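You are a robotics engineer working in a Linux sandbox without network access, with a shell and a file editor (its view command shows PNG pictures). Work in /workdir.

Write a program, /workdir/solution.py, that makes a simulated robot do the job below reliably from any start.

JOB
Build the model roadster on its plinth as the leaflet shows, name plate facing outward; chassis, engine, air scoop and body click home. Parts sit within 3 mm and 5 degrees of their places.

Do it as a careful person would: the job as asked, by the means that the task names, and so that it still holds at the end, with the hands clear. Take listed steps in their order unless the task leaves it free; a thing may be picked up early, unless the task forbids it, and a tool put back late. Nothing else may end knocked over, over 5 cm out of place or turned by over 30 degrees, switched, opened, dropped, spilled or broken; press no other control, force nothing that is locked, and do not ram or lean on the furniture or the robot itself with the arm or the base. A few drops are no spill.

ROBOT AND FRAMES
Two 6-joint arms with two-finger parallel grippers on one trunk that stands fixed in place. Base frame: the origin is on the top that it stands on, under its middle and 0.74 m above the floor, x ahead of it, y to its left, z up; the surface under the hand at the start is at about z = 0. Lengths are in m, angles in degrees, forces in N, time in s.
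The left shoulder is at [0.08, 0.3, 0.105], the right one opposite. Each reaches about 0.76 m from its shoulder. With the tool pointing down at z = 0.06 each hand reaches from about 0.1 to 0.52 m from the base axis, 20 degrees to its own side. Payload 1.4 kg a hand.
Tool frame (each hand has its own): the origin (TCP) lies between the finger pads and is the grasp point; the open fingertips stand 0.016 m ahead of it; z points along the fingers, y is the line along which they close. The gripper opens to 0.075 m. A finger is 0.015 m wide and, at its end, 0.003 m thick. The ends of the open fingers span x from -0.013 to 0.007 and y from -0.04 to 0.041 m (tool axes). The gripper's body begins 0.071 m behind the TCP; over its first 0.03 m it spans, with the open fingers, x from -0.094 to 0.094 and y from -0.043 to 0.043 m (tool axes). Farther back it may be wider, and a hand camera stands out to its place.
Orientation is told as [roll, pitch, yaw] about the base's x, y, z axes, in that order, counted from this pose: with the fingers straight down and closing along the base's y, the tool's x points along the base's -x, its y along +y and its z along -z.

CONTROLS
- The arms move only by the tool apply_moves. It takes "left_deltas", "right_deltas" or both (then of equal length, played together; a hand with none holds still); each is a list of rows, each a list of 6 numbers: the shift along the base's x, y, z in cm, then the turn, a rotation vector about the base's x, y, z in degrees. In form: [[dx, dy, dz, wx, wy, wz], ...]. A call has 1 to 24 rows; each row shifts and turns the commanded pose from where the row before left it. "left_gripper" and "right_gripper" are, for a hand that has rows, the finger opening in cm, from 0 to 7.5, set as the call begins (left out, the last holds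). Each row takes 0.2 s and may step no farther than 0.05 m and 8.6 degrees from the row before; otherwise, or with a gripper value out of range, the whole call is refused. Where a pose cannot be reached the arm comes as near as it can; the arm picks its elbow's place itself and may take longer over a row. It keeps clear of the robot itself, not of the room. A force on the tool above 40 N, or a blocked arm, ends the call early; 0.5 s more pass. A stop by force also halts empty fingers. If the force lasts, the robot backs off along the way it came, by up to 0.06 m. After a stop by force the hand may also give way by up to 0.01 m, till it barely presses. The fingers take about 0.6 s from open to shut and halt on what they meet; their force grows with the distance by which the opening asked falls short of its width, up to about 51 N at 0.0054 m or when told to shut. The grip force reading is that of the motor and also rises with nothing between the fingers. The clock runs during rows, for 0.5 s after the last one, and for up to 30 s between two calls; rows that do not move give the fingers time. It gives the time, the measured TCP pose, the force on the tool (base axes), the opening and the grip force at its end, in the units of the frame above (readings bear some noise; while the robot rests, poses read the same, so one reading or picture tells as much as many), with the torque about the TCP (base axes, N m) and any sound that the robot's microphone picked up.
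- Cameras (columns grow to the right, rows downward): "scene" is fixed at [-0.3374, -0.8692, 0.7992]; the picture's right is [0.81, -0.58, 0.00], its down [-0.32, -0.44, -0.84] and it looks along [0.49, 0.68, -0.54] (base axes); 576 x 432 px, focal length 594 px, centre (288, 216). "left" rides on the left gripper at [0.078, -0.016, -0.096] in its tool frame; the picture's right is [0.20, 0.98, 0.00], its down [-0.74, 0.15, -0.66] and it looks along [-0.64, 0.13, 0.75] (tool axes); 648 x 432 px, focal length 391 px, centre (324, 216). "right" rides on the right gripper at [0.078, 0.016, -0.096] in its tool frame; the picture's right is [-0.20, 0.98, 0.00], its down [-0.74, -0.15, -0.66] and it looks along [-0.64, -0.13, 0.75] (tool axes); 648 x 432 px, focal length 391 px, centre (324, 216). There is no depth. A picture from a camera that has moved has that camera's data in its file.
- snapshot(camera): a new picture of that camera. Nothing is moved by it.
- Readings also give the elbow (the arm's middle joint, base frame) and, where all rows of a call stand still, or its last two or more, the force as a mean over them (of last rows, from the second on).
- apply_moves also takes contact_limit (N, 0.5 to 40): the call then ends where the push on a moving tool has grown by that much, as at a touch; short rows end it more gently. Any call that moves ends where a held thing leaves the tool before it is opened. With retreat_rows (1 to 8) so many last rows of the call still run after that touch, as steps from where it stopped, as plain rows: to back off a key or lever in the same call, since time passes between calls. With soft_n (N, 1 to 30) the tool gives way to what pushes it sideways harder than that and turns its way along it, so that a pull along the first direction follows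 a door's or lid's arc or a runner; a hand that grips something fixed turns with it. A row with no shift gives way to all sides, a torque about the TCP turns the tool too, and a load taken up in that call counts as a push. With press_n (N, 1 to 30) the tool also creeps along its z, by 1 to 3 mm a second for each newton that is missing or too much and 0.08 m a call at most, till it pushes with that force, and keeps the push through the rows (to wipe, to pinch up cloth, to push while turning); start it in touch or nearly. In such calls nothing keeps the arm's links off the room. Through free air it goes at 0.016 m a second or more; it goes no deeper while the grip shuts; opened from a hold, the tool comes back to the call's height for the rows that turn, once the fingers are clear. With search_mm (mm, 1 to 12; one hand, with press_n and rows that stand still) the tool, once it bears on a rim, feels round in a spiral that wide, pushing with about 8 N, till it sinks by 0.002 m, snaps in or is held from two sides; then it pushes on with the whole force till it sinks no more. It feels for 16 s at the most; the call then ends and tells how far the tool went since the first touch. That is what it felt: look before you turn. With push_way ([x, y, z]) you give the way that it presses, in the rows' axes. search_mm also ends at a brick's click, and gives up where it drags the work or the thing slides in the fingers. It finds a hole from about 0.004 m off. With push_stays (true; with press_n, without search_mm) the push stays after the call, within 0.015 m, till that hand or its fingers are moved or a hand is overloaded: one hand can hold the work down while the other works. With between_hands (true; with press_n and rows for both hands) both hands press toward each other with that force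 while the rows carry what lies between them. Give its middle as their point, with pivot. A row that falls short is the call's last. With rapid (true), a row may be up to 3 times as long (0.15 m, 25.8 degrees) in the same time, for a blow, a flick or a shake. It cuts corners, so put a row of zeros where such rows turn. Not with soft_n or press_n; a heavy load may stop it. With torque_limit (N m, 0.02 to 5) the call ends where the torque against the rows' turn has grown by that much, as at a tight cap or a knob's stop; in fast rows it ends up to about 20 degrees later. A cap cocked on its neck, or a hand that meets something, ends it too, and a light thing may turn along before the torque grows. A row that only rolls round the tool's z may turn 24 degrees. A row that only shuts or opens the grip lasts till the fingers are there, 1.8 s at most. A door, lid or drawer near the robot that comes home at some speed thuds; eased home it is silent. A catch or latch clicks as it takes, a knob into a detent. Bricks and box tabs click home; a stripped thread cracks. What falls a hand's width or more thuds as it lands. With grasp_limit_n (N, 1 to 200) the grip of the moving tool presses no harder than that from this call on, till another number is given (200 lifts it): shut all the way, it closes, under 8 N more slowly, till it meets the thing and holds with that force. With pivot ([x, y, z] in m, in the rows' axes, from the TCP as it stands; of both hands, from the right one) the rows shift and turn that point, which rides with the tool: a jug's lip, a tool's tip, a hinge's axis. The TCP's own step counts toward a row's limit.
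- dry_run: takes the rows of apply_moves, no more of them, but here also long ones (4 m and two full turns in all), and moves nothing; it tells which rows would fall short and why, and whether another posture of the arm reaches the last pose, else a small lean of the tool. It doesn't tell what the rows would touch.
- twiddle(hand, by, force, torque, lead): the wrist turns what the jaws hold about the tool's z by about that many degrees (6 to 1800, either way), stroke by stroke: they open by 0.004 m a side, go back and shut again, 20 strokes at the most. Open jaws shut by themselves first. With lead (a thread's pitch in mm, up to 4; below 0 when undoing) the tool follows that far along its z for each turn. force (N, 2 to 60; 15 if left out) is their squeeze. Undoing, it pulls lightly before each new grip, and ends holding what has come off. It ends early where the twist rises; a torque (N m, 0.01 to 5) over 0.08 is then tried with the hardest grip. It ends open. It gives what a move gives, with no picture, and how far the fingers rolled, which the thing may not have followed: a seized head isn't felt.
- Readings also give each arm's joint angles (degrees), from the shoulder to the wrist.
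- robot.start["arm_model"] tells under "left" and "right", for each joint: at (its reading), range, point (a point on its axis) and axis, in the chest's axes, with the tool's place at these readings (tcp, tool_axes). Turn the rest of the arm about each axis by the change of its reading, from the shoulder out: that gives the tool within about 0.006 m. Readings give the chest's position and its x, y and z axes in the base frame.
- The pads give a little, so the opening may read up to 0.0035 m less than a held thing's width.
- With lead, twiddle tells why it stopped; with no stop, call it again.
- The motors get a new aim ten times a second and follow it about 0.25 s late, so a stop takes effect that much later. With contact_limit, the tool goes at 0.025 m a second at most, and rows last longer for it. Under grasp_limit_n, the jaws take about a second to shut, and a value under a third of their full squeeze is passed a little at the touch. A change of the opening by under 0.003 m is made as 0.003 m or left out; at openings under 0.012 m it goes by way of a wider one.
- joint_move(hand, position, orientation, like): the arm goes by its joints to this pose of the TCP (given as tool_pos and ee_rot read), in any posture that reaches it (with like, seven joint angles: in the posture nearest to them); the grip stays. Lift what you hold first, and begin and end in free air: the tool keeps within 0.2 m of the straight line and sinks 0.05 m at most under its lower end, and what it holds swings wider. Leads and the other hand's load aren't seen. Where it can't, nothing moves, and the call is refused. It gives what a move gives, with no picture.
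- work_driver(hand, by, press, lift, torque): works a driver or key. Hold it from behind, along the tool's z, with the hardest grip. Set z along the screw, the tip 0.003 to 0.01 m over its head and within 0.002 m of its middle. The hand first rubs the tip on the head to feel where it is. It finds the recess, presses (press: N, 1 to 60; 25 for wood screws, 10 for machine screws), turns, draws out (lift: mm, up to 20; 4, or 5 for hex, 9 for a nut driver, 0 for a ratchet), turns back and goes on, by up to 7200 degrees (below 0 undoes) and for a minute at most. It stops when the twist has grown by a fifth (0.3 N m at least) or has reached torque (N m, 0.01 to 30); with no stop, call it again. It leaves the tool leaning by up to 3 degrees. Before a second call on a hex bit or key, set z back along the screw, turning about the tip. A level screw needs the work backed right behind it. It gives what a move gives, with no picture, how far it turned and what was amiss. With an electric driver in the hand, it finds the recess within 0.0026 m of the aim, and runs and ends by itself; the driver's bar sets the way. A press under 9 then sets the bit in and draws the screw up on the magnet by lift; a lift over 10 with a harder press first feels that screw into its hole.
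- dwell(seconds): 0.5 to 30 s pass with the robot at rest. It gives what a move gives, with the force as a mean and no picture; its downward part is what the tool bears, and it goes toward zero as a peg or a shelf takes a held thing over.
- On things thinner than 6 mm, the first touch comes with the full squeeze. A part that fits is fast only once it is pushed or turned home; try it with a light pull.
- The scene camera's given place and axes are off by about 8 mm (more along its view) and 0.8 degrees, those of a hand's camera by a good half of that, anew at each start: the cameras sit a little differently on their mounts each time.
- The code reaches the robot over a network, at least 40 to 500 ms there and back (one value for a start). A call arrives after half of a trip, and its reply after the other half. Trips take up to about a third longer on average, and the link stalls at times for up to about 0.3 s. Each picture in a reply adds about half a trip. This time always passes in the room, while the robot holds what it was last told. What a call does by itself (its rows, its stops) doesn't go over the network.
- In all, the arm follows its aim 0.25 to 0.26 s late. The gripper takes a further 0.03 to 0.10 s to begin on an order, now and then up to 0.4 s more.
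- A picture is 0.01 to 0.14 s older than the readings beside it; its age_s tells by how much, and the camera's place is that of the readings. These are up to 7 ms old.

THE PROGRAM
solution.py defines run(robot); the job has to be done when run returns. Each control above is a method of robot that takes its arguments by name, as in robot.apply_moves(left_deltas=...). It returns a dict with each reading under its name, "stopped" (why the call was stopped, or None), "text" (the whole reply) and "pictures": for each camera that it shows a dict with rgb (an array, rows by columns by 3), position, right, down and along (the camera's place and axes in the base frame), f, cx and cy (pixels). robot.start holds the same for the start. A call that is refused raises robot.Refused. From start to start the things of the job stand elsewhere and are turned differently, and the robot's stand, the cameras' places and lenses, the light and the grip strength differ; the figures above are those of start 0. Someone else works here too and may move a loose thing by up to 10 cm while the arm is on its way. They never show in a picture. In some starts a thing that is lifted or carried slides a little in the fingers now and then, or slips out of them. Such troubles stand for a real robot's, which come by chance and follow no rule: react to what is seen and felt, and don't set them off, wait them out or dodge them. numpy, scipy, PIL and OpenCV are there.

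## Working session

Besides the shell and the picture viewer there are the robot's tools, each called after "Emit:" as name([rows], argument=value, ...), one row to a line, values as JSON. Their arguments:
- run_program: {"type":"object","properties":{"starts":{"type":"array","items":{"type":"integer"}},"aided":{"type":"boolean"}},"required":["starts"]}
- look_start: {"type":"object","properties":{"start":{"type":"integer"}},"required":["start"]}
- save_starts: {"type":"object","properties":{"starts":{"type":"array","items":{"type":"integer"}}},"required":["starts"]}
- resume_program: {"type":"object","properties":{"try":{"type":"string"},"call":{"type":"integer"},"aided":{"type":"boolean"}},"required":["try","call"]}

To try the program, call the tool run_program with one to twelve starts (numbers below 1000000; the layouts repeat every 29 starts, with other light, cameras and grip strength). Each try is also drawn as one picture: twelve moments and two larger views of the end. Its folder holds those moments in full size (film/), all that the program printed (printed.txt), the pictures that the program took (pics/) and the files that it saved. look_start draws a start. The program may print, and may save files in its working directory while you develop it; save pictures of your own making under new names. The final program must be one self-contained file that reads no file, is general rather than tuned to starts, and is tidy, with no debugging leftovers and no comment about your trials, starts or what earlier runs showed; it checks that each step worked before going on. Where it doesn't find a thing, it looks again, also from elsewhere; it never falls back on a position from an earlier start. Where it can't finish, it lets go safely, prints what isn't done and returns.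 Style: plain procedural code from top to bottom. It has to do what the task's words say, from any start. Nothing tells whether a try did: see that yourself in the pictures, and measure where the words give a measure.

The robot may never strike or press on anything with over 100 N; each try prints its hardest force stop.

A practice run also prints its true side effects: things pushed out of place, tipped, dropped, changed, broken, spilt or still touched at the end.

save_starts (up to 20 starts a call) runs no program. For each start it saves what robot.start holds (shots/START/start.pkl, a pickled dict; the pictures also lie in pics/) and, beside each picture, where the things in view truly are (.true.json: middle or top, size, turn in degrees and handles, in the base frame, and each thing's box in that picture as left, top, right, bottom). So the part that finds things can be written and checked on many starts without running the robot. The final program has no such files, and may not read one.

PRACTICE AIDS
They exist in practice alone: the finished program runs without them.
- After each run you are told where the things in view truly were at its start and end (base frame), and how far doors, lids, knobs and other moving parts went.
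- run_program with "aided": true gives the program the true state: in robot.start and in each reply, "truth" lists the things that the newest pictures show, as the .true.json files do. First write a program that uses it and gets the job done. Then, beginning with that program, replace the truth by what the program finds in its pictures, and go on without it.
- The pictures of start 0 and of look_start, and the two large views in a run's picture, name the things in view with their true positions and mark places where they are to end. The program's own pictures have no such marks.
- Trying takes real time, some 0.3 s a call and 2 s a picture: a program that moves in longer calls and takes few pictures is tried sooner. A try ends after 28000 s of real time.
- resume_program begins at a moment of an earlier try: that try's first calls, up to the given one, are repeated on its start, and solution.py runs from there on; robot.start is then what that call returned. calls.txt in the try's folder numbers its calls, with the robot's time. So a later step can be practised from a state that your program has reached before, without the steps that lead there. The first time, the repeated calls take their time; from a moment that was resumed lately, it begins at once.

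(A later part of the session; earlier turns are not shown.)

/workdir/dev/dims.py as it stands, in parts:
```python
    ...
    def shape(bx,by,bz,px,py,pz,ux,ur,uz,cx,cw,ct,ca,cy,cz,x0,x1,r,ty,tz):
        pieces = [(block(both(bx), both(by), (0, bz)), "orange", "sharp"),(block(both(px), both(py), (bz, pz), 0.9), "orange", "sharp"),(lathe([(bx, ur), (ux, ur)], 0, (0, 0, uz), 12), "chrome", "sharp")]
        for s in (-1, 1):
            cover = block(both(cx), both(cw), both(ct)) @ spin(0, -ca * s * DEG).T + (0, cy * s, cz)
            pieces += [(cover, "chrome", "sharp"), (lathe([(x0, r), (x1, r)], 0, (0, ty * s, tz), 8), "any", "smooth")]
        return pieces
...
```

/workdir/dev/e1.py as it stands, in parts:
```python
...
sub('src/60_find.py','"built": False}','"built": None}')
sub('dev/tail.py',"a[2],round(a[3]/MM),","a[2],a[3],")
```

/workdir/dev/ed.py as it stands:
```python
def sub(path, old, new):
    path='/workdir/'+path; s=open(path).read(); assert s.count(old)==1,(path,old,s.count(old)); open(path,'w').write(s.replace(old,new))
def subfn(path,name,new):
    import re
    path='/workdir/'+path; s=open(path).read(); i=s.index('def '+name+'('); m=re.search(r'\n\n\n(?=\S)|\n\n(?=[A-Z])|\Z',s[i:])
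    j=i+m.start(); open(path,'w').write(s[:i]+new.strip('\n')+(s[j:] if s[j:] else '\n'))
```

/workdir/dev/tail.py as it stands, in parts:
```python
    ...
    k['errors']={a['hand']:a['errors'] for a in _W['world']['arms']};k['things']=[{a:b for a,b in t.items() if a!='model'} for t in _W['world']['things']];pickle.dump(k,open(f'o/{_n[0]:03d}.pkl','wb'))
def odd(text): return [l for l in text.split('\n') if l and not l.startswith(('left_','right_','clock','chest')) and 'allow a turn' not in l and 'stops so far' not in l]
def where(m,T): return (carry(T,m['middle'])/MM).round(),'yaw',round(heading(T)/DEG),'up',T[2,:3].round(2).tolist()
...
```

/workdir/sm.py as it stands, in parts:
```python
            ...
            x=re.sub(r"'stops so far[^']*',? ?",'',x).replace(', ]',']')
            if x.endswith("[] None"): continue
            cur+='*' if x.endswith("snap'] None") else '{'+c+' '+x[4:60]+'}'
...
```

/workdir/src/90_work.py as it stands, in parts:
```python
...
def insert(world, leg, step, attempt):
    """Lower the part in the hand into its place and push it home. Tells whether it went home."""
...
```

Emit:
run_program(starts=[9,10,17,18,2,22,21,25,0,3])

```text
start 9: the program ran to its end; ended at 1168 s after 588 calls; force stops 0; side effects: none; picture: runs/025_start9/film.png
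truly, at the start (base frame, m): model plinth middle [0.365, 0.007, 0.019], turned 166.0 degrees; thin-tyred axle middle [0.386, 0.304, 0.022], turned 0.0 degrees; fat-tyred axle middle [0.384, 0.18, 0.025], turned 0.0 degrees; model radiator middle [0.475, 0.152, 0.021], turned -74.0 degrees; bucket seat middle [0.408, -0.175, 0.019], turned 11.0 degrees; bucket seat middle [0.495, -0.224, 0.022], turned 129.0 degrees; spare wheel middle [0.395, -0.365, 0.015], turned -92.0 degrees; model windscreen middle [0.472, -0.247, 0.02], turned 178.0 degrees; name plate middle [0.469, -0.352, 0.019], turned -92.0 degrees; model chassis middle [0.265, 0.304, 0.018], turned -141.0 degrees; model engine middle [0.482, 0.33, 0.017], turned -5.0 degrees; air scoop middle [0.302, 0.167, 0.014], turned 142.0 degrees; roadster body middle [0.297, -0.27, 0.023], turned -179.0 degrees; coach parts board middle [0.393, -0.3, 0.008], turned -92.0 degrees; chassis parts board middle [0.38, 0.24, 0.005], turned -90.0 degrees; flannel middle [0.326, 0.5, 0.016], its own corners [[0.442, 0.55, 0.001], [0.378, 0.467, 0.001], [0.248, 0.431, 0.001], [0.252, 0.581, 0.001]], 33% lying open
truly, at the end (base frame, m): model plinth middle [0.365, 0.007, 0.019], turned 166.0 degrees; thin-tyred axle middle [0.299, 0.015, 0.03], turned -14.0 degrees; fat-tyred axle middle [0.419, -0.014, 0.033], turned 166.0 degrees; model radiator middle [0.284, 0.019, 0.057], turned 167.0 degrees; bucket seat middle [0.395, 0.004, 0.063], turned 166.0 degrees; bucket seat middle [0.39, -0.018, 0.063], turned 165.0 degrees; spare wheel middle [0.425, -0.014, 0.073], turned -164.0 degrees; model windscreen middle [0.358, 0.001, 0.073], turned 167.0 degrees; name plate middle [0.379, 0.064, 0.027], turned 166.0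 degrees; model chassis middle [0.36, 0.001, 0.041], turned 167.0 degrees; model engine middle [0.314, 0.012, 0.053], turned 166.0 degrees; air scoop middle [0.315, 0.012, 0.067], turned 167.0 degrees; roadster body middle [0.393, -0.007, 0.059], turned 167.0 degrees; flannel middle [0.326, 0.5, 0.016], its own corners [[0.442, 0.55, 0.001], [0.378, 0.467, 0.001], [0.248, 0.431, 0.001], [0.252, 0.581, 0.001]], 33% lying open; coach parts board middle [0.393, -0.3, 0.008], turned -92.0 degrees; chassis parts board middle [0.38, 0.24, 0.005], turned -90.0 degrees
The roadster is built.

start 10: the program ran to its end; ended at 1218 s after 646 calls; force stops 0; side effects: none; picture: runs/025_start10/film.png
truly, at the start (base frame, m): model plinth middle [0.307, 0.066, 0.019], turned 3.0 degrees; thin-tyred axle middle [0.386, 0.404, 0.022], turned 0.0 degrees; fat-tyred axle middle [0.384, 0.28, 0.025], turned 0.0 degrees; model radiator middle [0.485, 0.242, 0.021], turned -25.0 degrees; bucket seat middle [0.385, -0.053, 0.014], turned -125.0 degrees; bucket seat middle [0.29, -0.287, 0.022], turned 172.0 degrees; spare wheel middle [0.384, -0.256, 0.015], turned -91.0 degrees; model windscreen middle [0.459, -0.137, 0.02], turned 179.0 degrees; name plate middle [0.457, -0.242, 0.019], turned -91.0 degrees; model chassis middle [0.26, 0.273, 0.018], turned 153.0 degrees; model engine middle [0.484, 0.356, 0.017], turned 75.0 degrees; air scoop middle [0.317, 0.394, 0.014], turned 105.0 degrees; roadster body middle [0.271, -0.146, 0.023], turned 125.0 degrees; chassis parts board middle [0.38, 0.34, 0.005], turned -90.0 degrees; coach parts board middle [0.38, -0.191, 0.008], turned -91.0 degrees; roadster leaflet middle [0.621, 0.053, 0.133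], turned -90.0 degrees
truly, at the end (base frame, m): model plinth middle [0.306, 0.066, 0.019], turned 3.0 degrees; thin-tyred axle middle [0.372, 0.076, 0.03], turned 4.0 degrees; fat-tyred axle middle [0.249, 0.069, 0.033], turned 4.0 degrees; model radiator middle [0.387, 0.079, 0.057], turned 3.0 degrees; bucket seat middle [0.276, 0.083, 0.063], turned 4.0 degrees; bucket seat middle [0.277, 0.061, 0.063], turned 5.0 degrees; spare wheel middle [0.243, 0.07, 0.073], turned 167.0 degrees; model windscreen middle [0.311, 0.074, 0.073], turned -177.0 degrees; name plate middle [0.31, 0.008, 0.027], turned 3.0 degrees; model chassis middle [0.31, 0.074, 0.041], turned 4.0 degrees; model engine middle [0.357, 0.077, 0.053], turned 4.0 degrees; air scoop middle [0.356, 0.077, 0.067], turned 4.0 degrees; roadster body middle [0.276, 0.072, 0.059], turned 4.0 degrees; flannel middle [0.325, 0.601, 0.016], its own corners [[0.442, 0.65, 0.001], [0.378, 0.567, 0.001], [0.244, 0.525, 0.001], [0.252, 0.681, 0.001]], 34% lying open; chassis parts board middle [0.382, 0.34, 0.005], turned -90.0 degrees; orange t-shirt middle [0.115, -0.666, 0.026], its own corners (two of the hem, then the upper outer ends) [[0.026, -0.619, 0.002], [0.143, -0.737, 0.002], [0.162, -0.715, 0.016], [0.093, -0.592, 0.001]], the middle of its top edge [0.223, -0.73, 0.008], 20% lying open
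The roadster is built.

start 17: the program ran to its end; ended at 2099 s after 1119 calls; force stops 0; side effects: none; picture: runs/025_start17/film.png
truly, at the start (base frame, m): model plinth middle [0.223, 0.097, 0.019], turned 171.0 degrees; thin-tyred axle middle [0.297, 0.414, 0.022], turned 98.0 degrees; fat-tyred axle middle [0.284, 0.28, 0.025], turned 0.0 degrees; model radiator middle [0.354, 0.227, 0.021], turned 157.0 degrees; bucket seat middle [0.332, -0.055, 0.016], turned -120.0 degrees; bucket seat middle [0.145, -0.267, 0.014], turned -7.0 degrees; spare wheel middle [0.286, -0.259, 0.015], turned -91.0 degrees; model windscreen middle [0.361, -0.14, 0.02], turned 179.0 degrees; name plate middle [0.359, -0.245, 0.019], turned -91.0 degrees; model chassis middle [0.21, 0.336, 0.019], turned -90.0 degrees; model engine middle [0.374, 0.356, 0.017], turned 19.0 degrees; air scoop middle [0.408, 0.295, 0.007], turned -119.0 degrees; roadster body middle [0.17, -0.085, 0.022], turned 157.0 degrees; chassis parts board middle [0.28, 0.34, 0.005], turned -90.0 degrees; coach parts board middle [0.282, -0.194, 0.008], turned -91.0 degrees; roadster leaflet middle [0.517, 0.058, 0.133], turned -91.0 degrees
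truly, at the end (base frame, m): model plinth middle [0.218, 0.1, 0.019], turned 171.0 degrees; thin-tyred axle middle [0.152, 0.103, 0.03], turned -8.0 degrees; fat-tyred axle middle [0.275, 0.083, 0.033], turned -9.0 degrees; model radiator middle [0.137, 0.105, 0.057], turned 171.0 degrees; bucket seat middle [0.244, 0.076, 0.063], turned 169.0 degrees; bucket seat middle [0.248, 0.099, 0.063], turned 170.0 degrees; spare wheel middle [0.279, 0.083, 0.073], turned 103.0 degrees; model windscreen middle [0.212, 0.093, 0.073], turned 171.0 degrees; name plate middle [0.227, 0.158, 0.027], turned 171.0 degrees; model chassis middle [0.213, 0.093, 0.041], turned 171.0 degrees; model engine middle [0.166, 0.1, 0.053], turned 170.0 degrees; air scoop middle [0.168, 0.1, 0.067], turned 170.0 degrees; roadster body middle [0.247, 0.088, 0.059], turned 172.0 degrees; flannel middle [0.226, 0.6, 0.016], its own corners [[0.342, 0.65, 0.001], [0.278, 0.567, 0.001], [0.148, 0.531, 0.001], [0.152, 0.681, 0.001]], 33% lying open; chassis parts board middle [0.275, 0.342, 0.005], turned -90.0 degrees; coach parts board middle [0.282, -0.195, 0.008], turned -91.0 degrees
The roadster is built.

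start 18: the program ran to its end; ended at 1598 s after 760 calls; force stops 0; side effects: none; picture: runs/025_start18/film.png
truly, at the start (base frame, m): model plinth middle [0.364, 0.084, 0.019], turned -164.0 degrees; thin-tyred axle middle [0.386, 0.404, 0.022], turned 0.0 degrees; fat-tyred axle middle [0.384, 0.28, 0.025], turned 0.0 degrees; model radiator middle [0.511, 0.263, 0.006], turned 12.0 degrees; bucket seat middle [0.473, -0.234, 0.022], turned 18.0 degrees; spare wheel middle [0.377, -0.276, 0.015], turned -78.0 degrees; model windscreen middle [0.424, -0.143, 0.02], turned -168.0 degrees; name plate middle [0.445, -0.246, 0.019], turned -78.0 degrees; model chassis middle [0.31, 0.336, 0.019], turned -90.0 degrees; model engine middle [0.495, 0.405, 0.016], turned -162.0 degrees; air scoop middle [0.262, 0.378, 0.008], turned 86.0 degrees; roadster body middle [0.291, -0.236, 0.023], turned -83.0 degrees; chassis parts board middle [0.38, 0.34, 0.005], turned -90.0 degrees; coach parts board middle [0.359, -0.213, 0.008], turned -78.0 degrees; flannel middle [0.326, 0.6, 0.016], its own corners [[0.442, 0.65, 0.001], [0.378, 0.567, 0.001], [0.248, 0.531, 0.001], [0.252, 0.681, 0.001]], 33% lying open; roadster leaflet middle [0.616, 0.039, 0.133], turned -89.0 degrees
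truly, at the end (base frame, m): model plinth middle [0.364, 0.084, 0.019], turned -164.0 degrees; thin-tyred axle middle [0.303, 0.058, 0.03], turned 16.0 degrees; fat-tyred axle middle [0.421, 0.092, 0.033], turned -164.0 degrees; model radiator middle [0.511, 0.263, 0.006], turned 12.0 degrees; bucket seat middle [0.395, -0.098, 0.022], turned 26.0 degrees; bucket seat middle [0.473, -0.234, 0.022], turned 18.0 degrees; spare wheel middle [0.377, -0.276, 0.015], turned -78.0 degrees; model windscreen middle [0.424, -0.143, 0.02], turned -168.0 degrees; name plate middle [0.445, -0.246, 0.019], turned -78.0 degrees; model chassis middle [0.362, 0.075, 0.041], turned -164.0 degrees; model engine middle [0.317, 0.062, 0.053], turned -163.0 degrees; air scoop middle [0.262, 0.378, 0.008], turned 86.0 degrees; roadster body middle [0.291, -0.236, 0.023], turned -83.0 degrees; flannel middle [0.326, 0.6, 0.016], its own corners [[0.442, 0.65, 0.001], [0.378, 0.567, 0.001], [0.248, 0.531, 0.001], [0.252, 0.681, 0.001]], 33% lying open; chassis parts board middle [0.38, 0.34, 0.005], turned -90.0 degrees; orange t-shirt middle [0.115, -0.666, 0.026], its own corners (two of the hem, then the upper outer ends) [[0.026, -0.619, 0.002], [0.143, -0.737, 0.002], [0.162, -0.715, 0.016], [0.093, -0.592, 0.001]], the middle of its top edge [0.223, -0.73, 0.008], 20% lying open
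Not done: radiator, air scoop, seat, seat, body, spare wheel, windscreen, name plate

start 2: the program ran to its end; ended at 1368 s after 696 calls; force stops 0; side effects: none; picture: runs/025_start2/film.png
truly, at the start (base frame, m): model plinth middle [0.253, 0.077, 0.019], turned 24.0 degrees; thin-tyred axle middle [0.336, 0.404, 0.022], turned 0.0 degrees; fat-tyred axle middle [0.383, 0.259, 0.025], turned -176.0 degrees; model radiator middle [0.448, 0.213, 0.015], turned -179.0 degrees; bucket seat middle [0.235, -0.055, 0.014], turned -47.0 degrees; bucket seat middle [0.31, -0.143, 0.022], turned -41.0 degrees; spare wheel middle [0.297, -0.249, 0.015], turned -80.0 degrees; model windscreen middle [0.347, -0.117, 0.02], turned -170.0 degrees; name plate middle [0.366, -0.221, 0.019], turned -80.0 degrees; model chassis middle [0.222, 0.337, 0.019], turned -69.0 degrees; model engine middle [0.425, 0.427, 0.017], turned 158.0 degrees; air scoop middle [0.388, 0.357, 0.014], turned 42.0 degrees; roadster body middle [0.229, -0.244, 0.023], turned -86.0 degrees; chassis parts board middle [0.33, 0.34, 0.005], turned -90.0 degrees; coach parts board middle [0.281, -0.186, 0.008], turned -80.0 degrees; roadster leaflet middle [0.569, 0.088, 0.133], turned -91.0 degrees
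truly, at the end (base frame, m): model plinth middle [0.252, 0.077, 0.019], turned 24.0 degrees; thin-tyred axle middle [0.31, 0.111, 0.03], turned 24.0 degrees; fat-tyred axle middle [0.196, 0.061, 0.033], turned 24.0 degrees; model radiator middle [0.324, 0.117, 0.057], turned 25.0 degrees; bucket seat middle [0.227, 0.061, 0.063], turned 24.0 degrees; bucket seat middle [0.218, 0.082, 0.063], turned 25.0 degrees; spare wheel middle [0.191, 0.059, 0.073], turned -177.0 degrees; model windscreen middle [0.254, 0.086, 0.073], turned -157.0 degrees; name plate middle [0.276, 0.023, 0.027], turned 24.0 degrees; model chassis middle [0.253, 0.085, 0.041], turned 24.0 degrees; model engine middle [0.297, 0.105, 0.053], turned 24.0 degrees; air scoop middle [0.295, 0.104, 0.067], turned 25.0 degrees; roadster body middle [0.222, 0.072, 0.059], turned 23.0 degrees; flannel middle [0.276, 0.6, 0.016], its own corners [[0.392, 0.65, 0.001], [0.328, 0.567, 0.001], [0.198, 0.531, 0.001], [0.202, 0.681, 0.001]], 33% lying open; chassis parts board middle [0.331, 0.34, 0.005], turned -90.0 degrees; orange t-shirt middle [0.065, -0.666, 0.026], its own corners (two of the hem, then the upper outer ends) [[-0.024, -0.619, 0.002], [0.093, -0.737, 0.002], [0.112, -0.715, 0.016], [0.043, -0.592, 0.001]], the middle of its top edge [0.173, -0.73, 0.008], 20% lying open
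The roadster is built.

start 22: the program ran to its end; ended at 1999 s after 1041 calls; force stops 0; side effects: none; picture: runs/025_start22/film.png
truly, at the start (base frame, m): model plinth middle [0.366, 0.079, 0.019], turned -98.0 degrees; thin-tyred axle middle [0.336, 0.404, 0.022], turned 0.0 degrees; fat-tyred axle middle [0.334, 0.28, 0.025], turned 0.0 degrees; model radiator middle [0.392, 0.372, 0.021], turned -87.0 degrees; bucket seat middle [0.345, -0.088, 0.022], turned -154.0 degrees; bucket seat middle [0.413, -0.33, 0.01], turned 0.0 degrees; spare wheel middle [0.335, -0.255, 0.015], turned -90.0 degrees; model windscreen middle [0.408, -0.135, 0.02], turned 180.0 degrees; name plate middle [0.408, -0.24, 0.019], turned -90.0 degrees; model chassis middle [0.26, 0.336, 0.019], turned -90.0 degrees; model engine middle [0.42, 0.29, 0.017], turned 45.0 degrees; air scoop middle [0.446, 0.233, 0.012], turned -116.0 degrees; roadster body middle [0.218, -0.159, 0.023], turned 52.0 degrees; chassis parts board middle [0.33, 0.34, 0.005], turned -90.0 degrees; coach parts board middle [0.33, -0.19, 0.008], turned -90.0 degrees; roadster leaflet middle [0.57, 0.07, 0.133], turned -90.0 degrees
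truly, at the end (base frame, m): model plinth middle [0.366, 0.079, 0.019], turned -98.0 degrees; thin-tyred axle middle [0.363, 0.012, 0.03], turned 82.0 degrees; fat-tyred axle middle [0.383, 0.135, 0.033], turned -98.0 degrees; model radiator middle [0.362, -0.003, 0.057], turned -98.0 degrees; bucket seat middle [0.373, 0.094, 0.066], turned -98.0 degrees; bucket seat middle [0.289, 0.271, 0.022], turned 141.0 degrees; spare wheel middle [0.335, -0.255, 0.015], turned -90.0 degrees; model windscreen middle [0.408, -0.135, 0.02], turned -180.0 degrees; name plate middle [0.408, -0.24, 0.019], turned -90.0 degrees; model chassis middle [0.372, 0.074, 0.041], turned -98.0 degrees; model engine middle [0.366, 0.027, 0.053], turned -98.0 degrees; air scoop middle [0.366, 0.028, 0.067], turned -98.0 degrees; roadster body middle [0.218, -0.159, 0.023], turned 52.0 degrees; flannel middle [0.276, 0.6, 0.016], its own corners [[0.392, 0.65, 0.001], [0.328, 0.567, 0.001], [0.197, 0.531, 0.001], [0.202, 0.681, 0.001]], 33% lying open; chassis parts board middle [0.33, 0.342, 0.005], turned -89.0 degrees; roadster leaflet middle [0.57, 0.07, 0.133], turned -90.0 degrees

start 21: the program ran to its end; ended at 1657 s after 725 calls; force stops 0; side effects: none; picture: runs/025_start21/film.png
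truly, at the start (base frame, m): model plinth middle [0.345, -0.049, 0.019], turned 4.0 degrees; thin-tyred axle middle [0.386, 0.304, 0.022], turned 0.0 degrees; fat-tyred axle middle [0.384, 0.18, 0.025], turned 0.0 degrees; model radiator middle [0.45, 0.199, 0.021], turned 73.0 degrees; bucket seat middle [0.385, -0.211, 0.022], turned -90.0 degrees; bucket seat middle [0.49, -0.26, 0.022], turned -29.0 degrees; spare wheel middle [0.385, -0.355, 0.015], turned -90.0 degrees; model windscreen middle [0.458, -0.235, 0.02], turned 180.0 degrees; name plate middle [0.458, -0.34, 0.019], turned -90.0 degrees; model chassis middle [0.273, 0.218, 0.019], turned 73.0 degrees; model engine middle [0.451, 0.268, 0.017], turned -59.0 degrees; air scoop middle [0.503, 0.139, 0.007], turned 80.0 degrees; roadster body middle [0.272, -0.327, 0.023], turned 168.0 degrees; coach parts board middle [0.38, -0.29, 0.008], turned -90.0 degrees; chassis parts board middle [0.38, 0.24, 0.005], turned -90.0 degrees; flannel middle [0.326, 0.5, 0.016], its own corners [[0.442, 0.55, 0.001], [0.378, 0.467, 0.001], [0.248, 0.431, 0.001], [0.252, 0.581, 0.001]], 33% lying open
truly, at the end (base frame, m): model plinth middle [0.345, -0.049, 0.019], turned 4.0 degrees; thin-tyred axle middle [0.41, -0.036, 0.03], turned 4.0 degrees; fat-tyred axle middle [0.286, -0.045, 0.033], turned 4.0 degrees; model radiator middle [0.426, -0.036, 0.057], turned 5.0 degrees; bucket seat middle [0.314, -0.032, 0.063], turned 1.0 degrees; bucket seat middle [0.316, -0.055, 0.063], turned 5.0 degrees; spare wheel middle [0.282, -0.045, 0.073], turned 116.0 degrees; model windscreen middle [0.35, -0.042, 0.073], turned 4.0 degrees; name plate middle [0.349, -0.108, 0.027], turned 4.0 degrees; model chassis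 middle [0.349, -0.041, 0.041], turned 4.0 degrees; model engine middle [0.396, -0.038, 0.053], turned 5.0 degrees; air scoop middle [0.395, -0.038, 0.067], turned 4.0 degrees; roadster body middle [0.315, -0.044, 0.059], turned 4.0 degrees; flannel middle [0.326, 0.5, 0.016], its own corners [[0.442, 0.55, 0.001], [0.378, 0.467, 0.001], [0.248, 0.431, 0.001], [0.252, 0.581, 0.001]], 33% lying open; coach parts board middle [0.379, -0.289, 0.008], turned -90.0 degrees; chassis parts board middle [0.376, 0.244, 0.005], turned -91.0 degrees
The roadster is built.

start 25: the program ran to its end; ended at 1190 s after 665 calls; force stops 0; side effects: none; picture: runs/025_start25/film.png
truly, at the start (base frame, m): model plinth middle [0.349, -0.031, 0.019], turned 13.0 degrees; thin-tyred axle middle [0.386, 0.304, 0.022], turned 0.0 degrees; fat-tyred axle middle [0.384, 0.18, 0.025], turned 0.0 degrees; model radiator middle [0.479, 0.201, 0.021], turned -82.0 degrees; bucket seat middle [0.384, -0.171, 0.022], turned 95.0 degrees; bucket seat middle [0.331, -0.401, 0.019], turned -99.0 degrees; spare wheel middle [0.381, -0.346, 0.015], turned -91.0 degrees; model windscreen middle [0.457, -0.228, 0.02], turned 179.0 degrees; name plate middle [0.454, -0.333, 0.019], turned -91.0 degrees; model chassis middle [0.26, 0.262, 0.018], turned -121.0 degrees; model engine middle [0.473, 0.293, 0.017], turned -46.0 degrees; air scoop middle [0.502, 0.147, 0.007], turned -71.0 degrees; roadster body middle [0.284, -0.302, 0.023], turned 17.0 degrees; coach parts board middle [0.377, -0.281, 0.008], turned -91.0 degrees; chassis parts board middle [0.38, 0.24, 0.005], turned -90.0 degrees; flannel middle [0.326, 0.5, 0.016], its own corners [[0.442, 0.55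, 0.001], [0.378, 0.467, 0.001], [0.248, 0.431, 0.001], [0.252, 0.581, 0.001]], 33% lying open
truly, at the end (base frame, m): model plinth middle [0.349, -0.031, 0.019], turned 13.0 degrees; thin-tyred axle middle [0.411, -0.007, 0.03], turned 13.0 degrees; fat-tyred axle middle [0.291, -0.034, 0.033], turned -167.0 degrees; model radiator middle [0.426, -0.006, 0.057], turned 13.0 degrees; bucket seat middle [0.316, -0.019, 0.063], turned 12.0 degrees; bucket seat middle [0.321, -0.041, 0.063], turned 13.0 degrees; spare wheel middle [0.286, -0.038, 0.073], turned 176.0 degrees; model windscreen middle [0.353, -0.021, 0.075], turned -167.0 degrees; name plate middle [0.363, -0.088, 0.027], turned 13.0 degrees; model chassis middle [0.351, -0.023, 0.041], turned 13.0 degrees; model engine middle [0.397, -0.012, 0.053], turned 13.0 degrees; air scoop middle [0.396, -0.012, 0.067], turned 12.0 degrees; roadster body middle [0.318, -0.03, 0.059], turned 13.0 degrees; flannel middle [0.326, 0.5, 0.016], its own corners [[0.442, 0.55, 0.001], [0.378, 0.467, 0.001], [0.248, 0.431, 0.001], [0.252, 0.581, 0.001]], 33% lying open; coach parts board middle [0.377, -0.281, 0.008], turned -92.0 degrees; chassis parts board middle [0.381, 0.239, 0.005], turned -90.0 degrees
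The roadster is built.

start 0: the program ran to its end; ended at 1147 s after 572 calls; force stops 0; side effects: none; picture: runs/025_start0/film.png
truly, at the start (base frame, m): model plinth middle [0.239, 0.018, 0.019], turned -114.0 degrees; thin-tyred axle middle [0.39, 0.371, 0.022], turned 114.0 degrees; fat-tyred axle middle [0.258, 0.206, 0.025], turned -101.0 degrees; model radiator middle [0.402, 0.144, 0.015], turned -93.0 degrees; bucket seat middle [0.39, 0.035, 0.016], turned -85.0 degrees; bucket seat middle [0.353, -0.25, 0.022], turned 96.0 degrees; spare wheel middle [0.317, -0.322, 0.015], turned -86.0 degrees; model windscreen middle [0.382, -0.197, 0.02], turned -176.0 degrees; name plate middle [0.388, -0.302, 0.019], turned -86.0 degrees; model chassis middle [0.226, 0.349, 0.019], turned 58.0 degrees; model engine middle [0.422, 0.233, 0.017], turned 173.0 degrees; air scoop middle [0.381, 0.289, 0.014], turned -132.0 degrees; roadster body middle [0.224, -0.238, 0.023], turned -169.0 degrees; chassis parts board middle [0.33, 0.29, 0.005], turned -90.0 degrees; coach parts board middle [0.308, -0.257, 0.008], turned -86.0 degrees; flannel middle [0.276, 0.55, 0.016], its own corners [[0.392, 0.6, 0.001], [0.328, 0.517, 0.001], [0.198, 0.481, 0.001], [0.202, 0.631, 0.001]], 33% lying open
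truly, at the end (base frame, m): model plinth middle [0.239, 0.018, 0.019], turned -114.0 degrees; thin-tyred axle middle [0.219, -0.045, 0.03], turned 66.0 degrees; fat-tyred axle middle [0.269, 0.068, 0.033], turned -115.0 degrees; name plate middle [0.186, 0.042, 0.027], turned -114.0 degrees; roadster body middle [0.258, 0.042, 0.059], turned -114.0 degrees; flannel middle [0.276, 0.55, 0.016], its own corners [[0.392, 0.6, 0.001], [0.328, 0.517, 0.001], [0.198, 0.481, 0.001], [0.202, 0.631, 0.001]], 33% lying open; chassis parts board middle [0.33, 0.29, 0.005], turned -90.0 degrees; coach parts board middle [0.308, -0.257, 0.008], turned -86.0 degrees; orange t-shirt middle [0.065, -0.716, 0.026], its own corners (two of the hem, then the upper outer ends) [[-0.024, -0.669, 0.002], [0.093, -0.787, 0.002], [0.112, -0.765, 0.016], [0.043, -0.642, 0.001]], the middle of its top edge [0.173, -0.78, 0.008], 20% lying open
The roadster is built.

start 3: the program ran to its end; ended at 1204 s after 688 calls; force stops 0; side effects: none; picture: runs/025_start3/film.png
truly, at the start (base frame, m): model plinth middle [0.379, -0.068, 0.019], turned -94.0 degrees; thin-tyred axle middle [0.386, 0.254, 0.022], turned 0.0 degrees; fat-tyred axle middle [0.384, 0.13, 0.025], turned 0.0 degrees; model radiator middle [0.462, 0.207, 0.021], turned -140.0 degrees; bucket seat middle [0.38, -0.217, 0.02], turned 77.0 degrees; bucket seat middle [0.391, -0.347, 0.022], turned -104.0 degrees; spare wheel middle [0.401, -0.403, 0.015], turned -89.0 degrees; model windscreen middle [0.472, -0.281, 0.02], turned -179.0 degrees; name plate middle [0.474, -0.386, 0.019], turned -89.0 degrees; model chassis middle [0.274, 0.266, 0.019], turned -58.0 degrees; model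 engine middle [0.458, 0.264, 0.017], turned -90.0 degrees; air scoop middle [0.274, 0.149, 0.014], turned 74.0 degrees; roadster body middle [0.327, -0.406, 0.023], turned -87.0 degrees; coach parts board middle [0.395, -0.338, 0.008], turned -89.0 degrees; chassis parts board middle [0.38, 0.19, 0.005], turned -90.0 degrees; flannel middle [0.326, 0.45, 0.016], its own corners [[0.442, 0.5, 0.001], [0.378, 0.417, 0.001], [0.248, 0.381, 0.001], [0.252, 0.531, 0.001]], 33% lying open
truly, at the end (base frame, m): model plinth middle [0.379, -0.068, 0.019], turned -94.0 degrees; thin-tyred axle middle [0.381, -0.135, 0.03], turned 86.0 degrees; fat-tyred axle middle [0.39, -0.01, 0.033], turned 86.0 degrees; model radiator middle [0.381, -0.15, 0.057], turned -94.0 degrees; bucket seat middle [0.377, -0.038, 0.063], turned -92.0 degrees; bucket seat middle [0.4, -0.04, 0.063], turned -93.0 degrees; spare wheel middle [0.39, -0.006, 0.073], turned -47.0 degrees; model windscreen middle [0.386, -0.074, 0.073], turned 86.0 degrees; name plate middle [0.32, -0.065, 0.027], turned -93.0 degrees; model chassis middle [0.386, -0.073, 0.041], turned -94.0 degrees; model engine middle [0.383, -0.12, 0.053], turned -94.0 degrees; air scoop middle [0.383, -0.118, 0.067], turned -93.0 degrees; roadster body middle [0.388, -0.039, 0.059], turned -93.0 degrees; flannel middle [0.326, 0.45, 0.016], its own corners [[0.442, 0.5, 0.001], [0.378, 0.417, 0.001], [0.248, 0.381, 0.001], [0.252, 0.531, 0.001]], 33% lying open; coach parts board middle [0.393, -0.338, 0.008], turned -89.0 degrees; chassis parts board middle [0.38, 0.19, 0.005], turned -90.0 degrees
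The roadster is built.
```

```bash
cd /workdir; python sm.py 025 | cut -c1-900; tail -5 runs/025_start22/log.txt | cut -c1-200
```

```text
025_start0 rear@78:{13 'every row is in reach'] None}{16 'every row is in reach'] None}{32 'every row is in reach'] None}{35 'every row is in reach'] None}S{41 'every row is in reach'] None}{44 'every row is in reach'] None}i[L6 1/0]gvc fron@112:i[L6 0/15]gvc chas@156:{113 'every row is in reach'] None}{116 'every row is in reach'] None}i[L50 0/0]gv* engi@201:ii[L35 7/7]gvw* radi@240:i[L30 15/15]gvc air @308:i[L22 7/7]gv{276 'every row is in reach'] None}+vw+v* seat@350:i[L7 7/7]gvc seat@386:i[R7 7/7]gvc body@452:ccc{393 'every row is in reach'] None}{396 'every row is in reach'] None}i[R58 7/7]{405 'every row is in reach'] None}{408 'every row is in reach'] None}{410 'every row is in reach'] None}{412 'every row is in reach'] None}{414 'every row is in reach'] None}{416 'every row is in reach'] None}{418 'every row is in reach'] None}{420 'every row is in reach'] None}{422 'every row is
025_start10 rear@73:{13 'every row is in reach'] None}{16 'every row is in reach'] None}{32 'every row is in reach'] None}{35 'every row is in reach'] None}Si[L6 1/0]gvc fron@109:i[L6 0/0]gvc chas@201:{112 'every row is in reach'] None}i[L~50 4/7]{121 'every row is in reach'] None}{124 'every row is in reach'] None}{126 'every row is in reach'] None}{128 'every row is in reach'] None}{130 'every row is in reach'] None}{132 'every row is in reach'] None}{134 'every row is in reach'] None}g{136 'every row is in reach'] None}{138 'every row is in reach'] None}{141 'every row is in reach'] None}{152 'every row is in reach'] None}i[L50 0/0]{162 'every row is in reach'] None}{165 'every row is in reach'] None}{167 'every row is in reach'] None}{169 'every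 row is in reach'] None}{171 'every row is in reach'] None}{173 'every row is in reach'] None}{175 'every row is in reach'] None}g{177 'every
025_start17 rear@118:{13 'every row is in reach'] None}{16 'every row is in reach'] None}{32 'every row is in reach'] None}{35 'every row is in reach'] None}S{41 'every row is in reach'] None}{44 'every row is in reach'] None}i[L6 2/0]gvccci[L6 1/0]gvc fron@160:i[L6 0/0]gvcc chas@204:{165 'every row is in reach'] None}{168 'every row is in reach'] None}i[L50 0/0]gv* engi@244:i[L35 0/2]gv* radi@280:i[L30 0/0]gvc air @694:i{313 'every row is in reach'] None}{316 'every row is in reach'] None}Si[L~22 21/7]gi[none]{379 'every row is in reach'] None}{382 'every row is in reach'] None}Sii[L14 7/7]gvwwwvwwwvwwwvwwwvwwwvwwwvwwwvwww{533 'every row is in reach'] None}{536 'every row is in reach'] None}{552 'every row is in reach'] None}Si{576 'every row is in reach'] None}{579 'every row is in reach'] None}{595 'every row is in reach'] None}Si[L~15 7/7]gi[L22 37/52]gv+vwww{683 'every row is in rea
025_start18 rear@77:{13 'every row is in reach'] None}{16 'every row is in reach'] None}{32 'every row is in reach'] None}{35 'every row is in reach'] None}Si[L6 0/14]gvc fron@109:i[L6 0/0]gvc chas@151:{110 'every row is in reach'] None}{113 'every row is in reach'] None}i[L50 0/0]gv* engi@188:i[L36 9/22]gvww* ii[none]{214 'every row is in reach'] None}{217 'every row is in reach'] None}{233 'every row is in reach'] None}Sii{269 'every row is in reach'] None}{272 'every row is in reach'] None}{288 'every row is in reach'] None}{291 'every row is in reach'] None}Si[none]{318 'every row is in reach'] None}{335 'every row is in reach'] None}{338 'every row is in reach'] None}Si[none]{361 'every row is in reach'] None}{364 'every row is in reach'] None}{367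 'every row is in reach'] None}Si[none]{402 'every row is in reach'] None}{405 'every row is in reach'] None}{408 'every row is in reach'
025_start2 rear@78:{13 'every row is in reach'] None}{16 'every row is in reach'] None}{32 'every row is in reach'] None}{35 'every row is in reach'] None}Si[L6 7/0]gvc fron@111:i[L6 2/0]gvc chas@162:{120 'every row is in reach'] None}i[L50 0/0]{123 'every row is in reach'] None}{125 'every row is in reach'] None}{128 'every row is in reach'] None}{130 'every row is in reach'] None}{132 'every row is in reach'] None}{134 'every row is in reach'] None}g{136 'every row is in reach'] None}{138 'every row is in reach'] None}{141 'every row is in reach'] None}{143 'every row is in reach'] None}v* engi@211:i[L36 0/0]gvwwwvww* radi@251:i[L11 0/0]gvwc air @329:i{269 'every row is in reach'] None}{272 'every row is in reach'] None}{288 'every row is in reach'] None}Si[L14 0/0]gv* seat@438:i[R~20 0/0]gi[L~20 52/37]{371 'every row is in reach'] None}{373 'every row is in reach'] None}{376 'every ro
025_start21 rear@76:{13 'every row is in reach'] None}{16 'every row is in reach'] None}{32 'every row is in reach'] None}{35 'every row is in reach'] None}Si[L6 1/14]gvc fron@110:i[L6 5/16]gvc chas@147:i[L50 15/15]gv* engi@183:i[L36 22/22]gvww* radi@218:i[L30 30/29]gvwc air @347:i[L~22 22/22]gi[L22 37/52]i{282 'every row is in reach'] None}{300 'every row is in reach'] None}Si[L22 37/52]gv* seat@386:i[R7 7/7]gvc seat@442:i[R7 7/7]gvwww{423 'every row is in reach'] None}+vw{432 'every row is in reach'] None}cc body@531:ccci[R~58 0/0]gccc{485 'every row is in reach'] None}{488 'every row is in reach'] None}i[R58 7/7]gv* spar@625:i[R30 0/0]g{549 'stopped in row 1 (right hand): the held thing left the }{565 'every row is in reach'] None}{568 'every row is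 in reach'] None}{586 'every row is in reach'] None}Si[R30 0/0]gvc wind@668:i[R4 15/15]g++vwc name@706:i[R4 0/0]g+vc ccccccc END 724c 189p
025_start22 rear@76:{13 'every row is in reach'] None}{16 'every row is in reach'] None}{32 'every row is in reach'] None}{35 'every row is in reach'] None}Si[L6 1/0]gvc fron@110:i[L6 1/15]gvc chas@150:{113 'every row is in reach'] None}{116 'every row is in reach'] None}i[L50 0/0]gv* engi@194:ii[L36 7/6]gvw* radi@228:i[L30 14/14]gvc air @357:ii[L~22 22/15]gi[L22 7/7]gv+v+v+v+v* i[L7 15/14]gvcccii[L20 12/7]gii[none]{464 'every row is in reach'] None}{467 'every row is in reach'] None}{470 'every row is in reach'] None}{484 'every row is in reach'] None}{487 'every row is in reach'] None}Sii[R~7 37/52]gii[L20 7/7]g{601 'every row is in reach'] None}{617 'every row is in reach'] None}{620 'every row is in reach'] None}Sii[L20 7/7]{647 'every row is in reach'] None}g{709 'every row is in reach'] None}{712 'every row is in reach'] None}Sii[L20 7/7]g{785 'every row is in reach'] None}{788 'ev
025_start25 rear@82:{13 'every row is in reach'] None}{16 'every row is in reach'] None}{32 'every row is in reach'] None}{35 'every row is in reach'] None}Si[L6 1/15]gvcc fron@120:i[L6 0/14]gvc chas@163:{129 'every row is in reach'] None}i[L50 6/7]{132 'every row is in reach'] None}gv* engi@204:i[L36 14/14]gvw* radi@240:i[L30 21/22]gvwc air @391:ii[L~22 14/15]i[L~22 16/15]i[L~22 14/15]i[L~22 11/7]gi[R22 30/60]gvwww+v* seat@436:i[R20 8/7]gvc seat@475:i[R7 24/22]gvcc body@529:ccc{485 'every row is in reach'] None}{488 'every row is in reach'] None}i[R58 0/0]gv* spar@565:i[R30 0/0]gvwcc wind@612:i[R4 7/7]g{589 'every row is in reach'] None}++vwww{606 'every row is in reach'] None}c name@648:i[R4 0/0]g+vc ccccccc END 664c 152p 205s
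025_start3 rear@76:{13 'every row is in reach'] None}{16 'every row is in reach'] None}{32 'every row is in reach'] None}{35 'every row is in reach'] None}Si[L6 7/16]gvc fron@113:i[L6 7/30]gvc chas@153:i[L50 22/22]gv* engi@200:ii[L36 29/30]gvw* radi@267:i[L~11 7/7]gi[R30 0/0]gvc air @334:i[L~14 1/0]g{296 'every row is in reach'] None}{299 'every row is in reach'] None}i[R14 7/7]gv* seat@416:i[R~7 15/0]gii[R7 15/15]gvwc seat@509:i{436 'every row is in reach'] None}{439 'every row is in reach'] None}{455 'every row is in reach'] None}{458 'every row is in reach'] None}S{469 'every row is in reach'] None}i[L7 22/22]{472 'every row is in reach'] None}gvc body@558:ccci[R58 7/7]gvw* spar@595:i[R30 14/15]gvc wind@635:i[R4 7/7]g++vc name@674:i[R4 0/0]g++vc cccccc END 687c 169p 171s
025_start9 rear@79:{13 'every row is in reach'] None}{16 'every row is in reach'] None}{32 'every row is in reach'] None}{35 'every row is in reach'] None}Si[L6 3/15]gvc fron@120:i[L6 2/0]gvc chas@159:{121 'every row is in reach'] None}{124 'every row is in reach'] None}i[L50 10/7]gv* engi@195:i[L35 0/0]gv* radi@237:i[L11 7/6]gvc air @277:i[L14 7/7]gv* seat@353:i[R~7 5/14]gi[R7 15/15]gvc seat@403:{354 'every row is in reach'] None}{357 'every row is in reach'] None}i[R7 14/14]gvwwc body@455:ccci[R58 15/15]{420 'every row is in reach'] None}gvw* spar@493:i[R30 14/14]gvcc wind@533:i[R4 15/15]g++vc name@570:i[R4 14/14]gvc ccccccc END 587c 133p 140s
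[999 294s]   refit plinth #159 0.65 [-0.4  0.5  0.2 -0.1  0.1  0. ]
[1005 294s]   load #160 0.79 [-0.1  0.   0.  -0.1 -0.1  0.1]
[1027 295s]    !! ['every row is in reach'] None
[1040 296s] CAPPED
[1040 296s] END 281
```

```bash
cd /workdir; python - <<'E'
import sys;sys.path.insert(0,'dev')
from ed import *
sub('dev/tail.py',"and 'stops so far' not in l]","and 'stops so far' not in l and 'every row is in reach' not in l]")
sub('sm.py',"""            if x.endswith("[] None"): continue""","""            if x.endswith("[] None") or 'every row is in' in x: continue""")
E
python sm.py 025 | sed -E 's/(rear|fron|chas|engi|radi|seat|spar|wind|name|air |body)@[0-9]+:(S|ccc+)?i\[[LR][0-9]+ [0-9/]+\]g\+*vw?w?(c|cc|\*) //g'
```

```text
025_start0 engi@201:ii[L35 7/7]gvw* air @308:i[L22 7/7]gv+vw+v* cccccc END 571c 129p 152s
025_start10 chas@201:i[L~50 4/7]gi[L50 0/0]gv* engi@250:i[L36 1/0]gv+vw* seat@424:i[L~20 7/7]gi[L~20 52/37]gi[L7 0/0]gvwwcc cccccc END 645c 148p 286s
025_start17 rear@118:Si[L6 2/0]gvccci[L6 1/0]gvc air @694:iSi[L~22 21/7]gi[none]Sii[L14 7/7]gvwwwvwwwvwwwvwwwvwwwvwwwvwwwvwwwSiSi[L~15 7/7]gi[L22 37/52]gv+vwww* seat@755:i[L7 7/7]i[L7 7/7]gvwwc seat@905:i[R~20 37/37]gi[R~20 0/0]gi[R~20 52/37]gi[R7 15/15]gvc wind@1034:i[R4 14/15]gvwwwc name@1105:i[R~4 0/0]gi[R54 15/14]gvwc cccccc END 1118c 263p 582s
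025_start18 ii[none]SiiSi[none]Si[none]Si[none]Sii[none]Si[none]Si[none]Sii[none]SiSi[none]Si[none]S END 759c 272p 267s
025_start2 engi@211:i[L36 0/0]gvwwwvww* air @329:iSi[L14 0/0]gv* seat@438:i[R~20 0/0]gi[L~20 52/37]gi[R7 14/14]gvc cccccc END 695c 159p 289s
025_start21 air @347:i[L~22 22/22]gi[L22 37/52]iSi[L22 37/52]gv* seat@442:i[R7 7/7]gvwww+vwcc body@531:ccci[R~58 0/0]gccci[R58 7/7]gv* spar@625:i[R30 0/0]g{549 'stopped in row 1 (right hand): the held thing left the }Si[R30 0/0]gvc ccccccc END 724c 189p 280s
025_start22 engi@194:ii[L36 7/6]gvw* air @357:ii[L~22 22/15]gi[L22 7/7]gv+v+v+v+v* i[L7 15/14]gvcccii[L20 12/7]gii[none]Sii[R~7 37/52]gii[L20 7/7]gSii[L20 7/7]gSii[L20 7/7]gSi[L20 7/7]gSi[L20 7/7]gSi[L20 7/7]gCAPPED END 1040c 281p 296s
025_start25 air @391:ii[L~22 14/15]i[L~22 16/15]i[L~22 14/15]i[L~22 11/7]gi[R22 30/60]gvwww+v* wind@612:i[R4 7/7]g++vwwwc ccccccc END 664c 152p 205s
025_start3 engi@200:ii[L36 29/30]gvw* radi@267:i[L~11 7/7]gi[R30 0/0]gvc air @334:i[L~14 1/0]gi[R14 7/7]gv* seat@416:i[R~7 15/0]gii[R7 15/15]gvwc seat@509:iSi[L7 22/22]gvc cccccc END 687c 169p 171s
025_start9 seat@353:i[R~7 5/14]gi[R7 15/15]gvc ccccccc END 587c 133p 140s
```

```bash
cd /workdir; grep -n "inspect radi\|PLAN radi" runs/025_start18/log.txt | head -8 | cut -c1-200; cat dev/p5.py; ls runs/025_start18/film | head -20
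```

```text
82:[194 46s] inspect radiator #33 [506. 258.   5.] yaw -9 up [0.99, 0.09, -0.07] [(0.36, 0), (0.31, 82), (0.24, 177), (0.23, 48)] 2.6
83:[201 48s] inspect radiator #34 [502. 266.   6.] yaw 149 up [1.0, 0.0, 0.0] [(0.59, 0), (0.5, 179), (0.43, 179), (0.39, 179)] 5.0
84:[201 50s] PLAN radiator none
89:[250 70s] inspect radiator #35 [512. 253.   4.] yaw -44 up [1.0, 0.0, -0.06] [(0.27, 0), (0.24, 179), (0.17, 139), (0.17, 95)] 2.3
90:[256 73s] inspect radiator #36 [515. 237.  16.] yaw -176 up [-0.14, 0.02, 0.99] [(0.24, 0), (0.21, 111), (0.11, 147), (0.09, 21)] 1.6
96:[306 92s] inspect radiator #37 [502. 266.   6.] yaw -166 up [1.0, -0.0, 0.0] [(0.82, 0), (0.72, 179), (0.56, 179), (0.53, 179)] 3.0
97:[306 95s] PLAN radiator none
102:[350 110s] inspect radiator #38 [501. 266.   6.] yaw -118 up [1.0, -0.0, 0.0] [(0.69, 0), (0.61, 179), (0.55, 179), (0.48, 178)] 3.0
from lib import *
import time
run_,n=sys.argv[1],int(sys.argv[2]);d,w,pics=restore(run_,n)
th=[t for t in w['things'] if t['kind']==d['kind'] and not t['built']][0];th['pose']=d['T']
step=[s for s in STEPS if s[0]==d['kind']][-1];goal=place_for(w,step)
G,W,B,C=grasps_of(th['kind'])
print(len(G))
for nm,T,built in(('src',th['pose'],False),('goal',goal,True)):
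  for arm in w['arms']:
    c=reach_costs(arm,T@G);idx=np.flatnonzero(np.isfinite(c))
    out=[]
    for g in idx[np.argsort(c[idx])][:7]:
        tool=T@G[g];things=bodies(w['things'],[th]);coming=angles_for(arm,np.array([backed(tool,by) for by in np.linspace(0,STAND_OFF,5)]))
        op=min(W[g]+(.006 if built else .009),.075)
        P=carry(tool,finger_points(op));gs={t['kind']:round(float(gaps([(t['model'],t['pose'])],P,.02).min()/MM),1) for t in w['things'] if t is not th}
        k=min(gs,key=gs.get)
        out.append(f"g{g} c{c[g]:.1f} st{stance(w,arm,th,T,G[g],W[g],built)[0]:.1f} room{room(w,arm,coming,op,things).min()/MM:.1f} {k[:5]}{gs[k]}")
    print(nm,arm['hand'],len(idx),' | '.join(out))
t=time.time();leg=plan(w,th,goal);print(leg and (leg['arm']['hand'],leg['final'],leg['cost']),time.time()-t)
00_0s.png
01_40s.png
02_112s.png
03_160s.png
04_253s.png
05_352s.png
06_574s.png
07_804s.png
08_1003s.png
09_1194s.png
10_1475s.png
11_1598s.png
```

View /workdir/runs/025_start18/end.jpg

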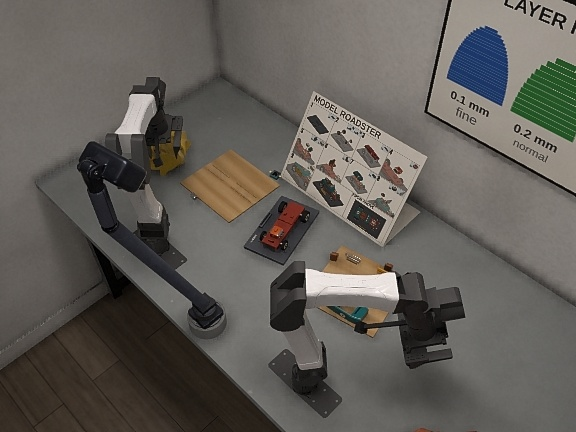

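```bash
cd /workdir/dev; python p5.py 025_start18 37; python - <<'E'
import cv2,numpy as np
ims=[cv2.imread(f'/workdir/runs/025_start18/o/{n:03d}.jpg') for n in (34,37,38)]
w=max(i.shape[1] for i in ims)
cv2.imwrite('/tmp/a.png',np.vstack([np.pad(i,((0,0),(0,w-i.shape[1]),(0,0))) for i in ims]))
E
```

```text
239
src left 15 g167 c0.1 stinf room-7.3 leafl-7.3 | g215 c0.1 stinf room-0.7 chass-0.7 | g214 c0.1 stinf room-0.7 chass-0.6 | g168 c0.1 stinf room-14.3 leafl-14.3 | g166 c0.2 stinf room-2.3 leafl-2.3 | g213 c0.2 stinf room-0.6 chass-0.6 | g216 c0.3 stinf room-0.8 chass-0.8
src right 0 
goal left 32 g132 c0.1 st0.0 room8.2 engin8.2 | g84 c0.1 st1.8 room1.3 engin1.3 | g83 c0.1 st3.2 room1.3 engin1.3 | g131 c0.1 st0.5 room8.3 engin8.3 | g113 c0.1 st0.0 room8.9 engin8.9 | g133 c0.2 st0.0 room8.2 engin8.2 | g85 c0.2 st2.1 room1.1 engin1.1
goal right 18 g35 c0.2 st2.6 room1.1 engin1.1 | g133 c0.2 st0.6 room8.2 engin8.2 | g36 c0.4 stinf room1.3 engin1.3 | g34 c0.5 st2.3 room1.0 engin1.0 | g134 c0.5 st0.0 room9.0 engin9.0 | g132 c0.9 stinf room8.2 engin8.2 | g33 c1.0 st2.5 room0.8 engin0.8
None 2.6301443576812744
```

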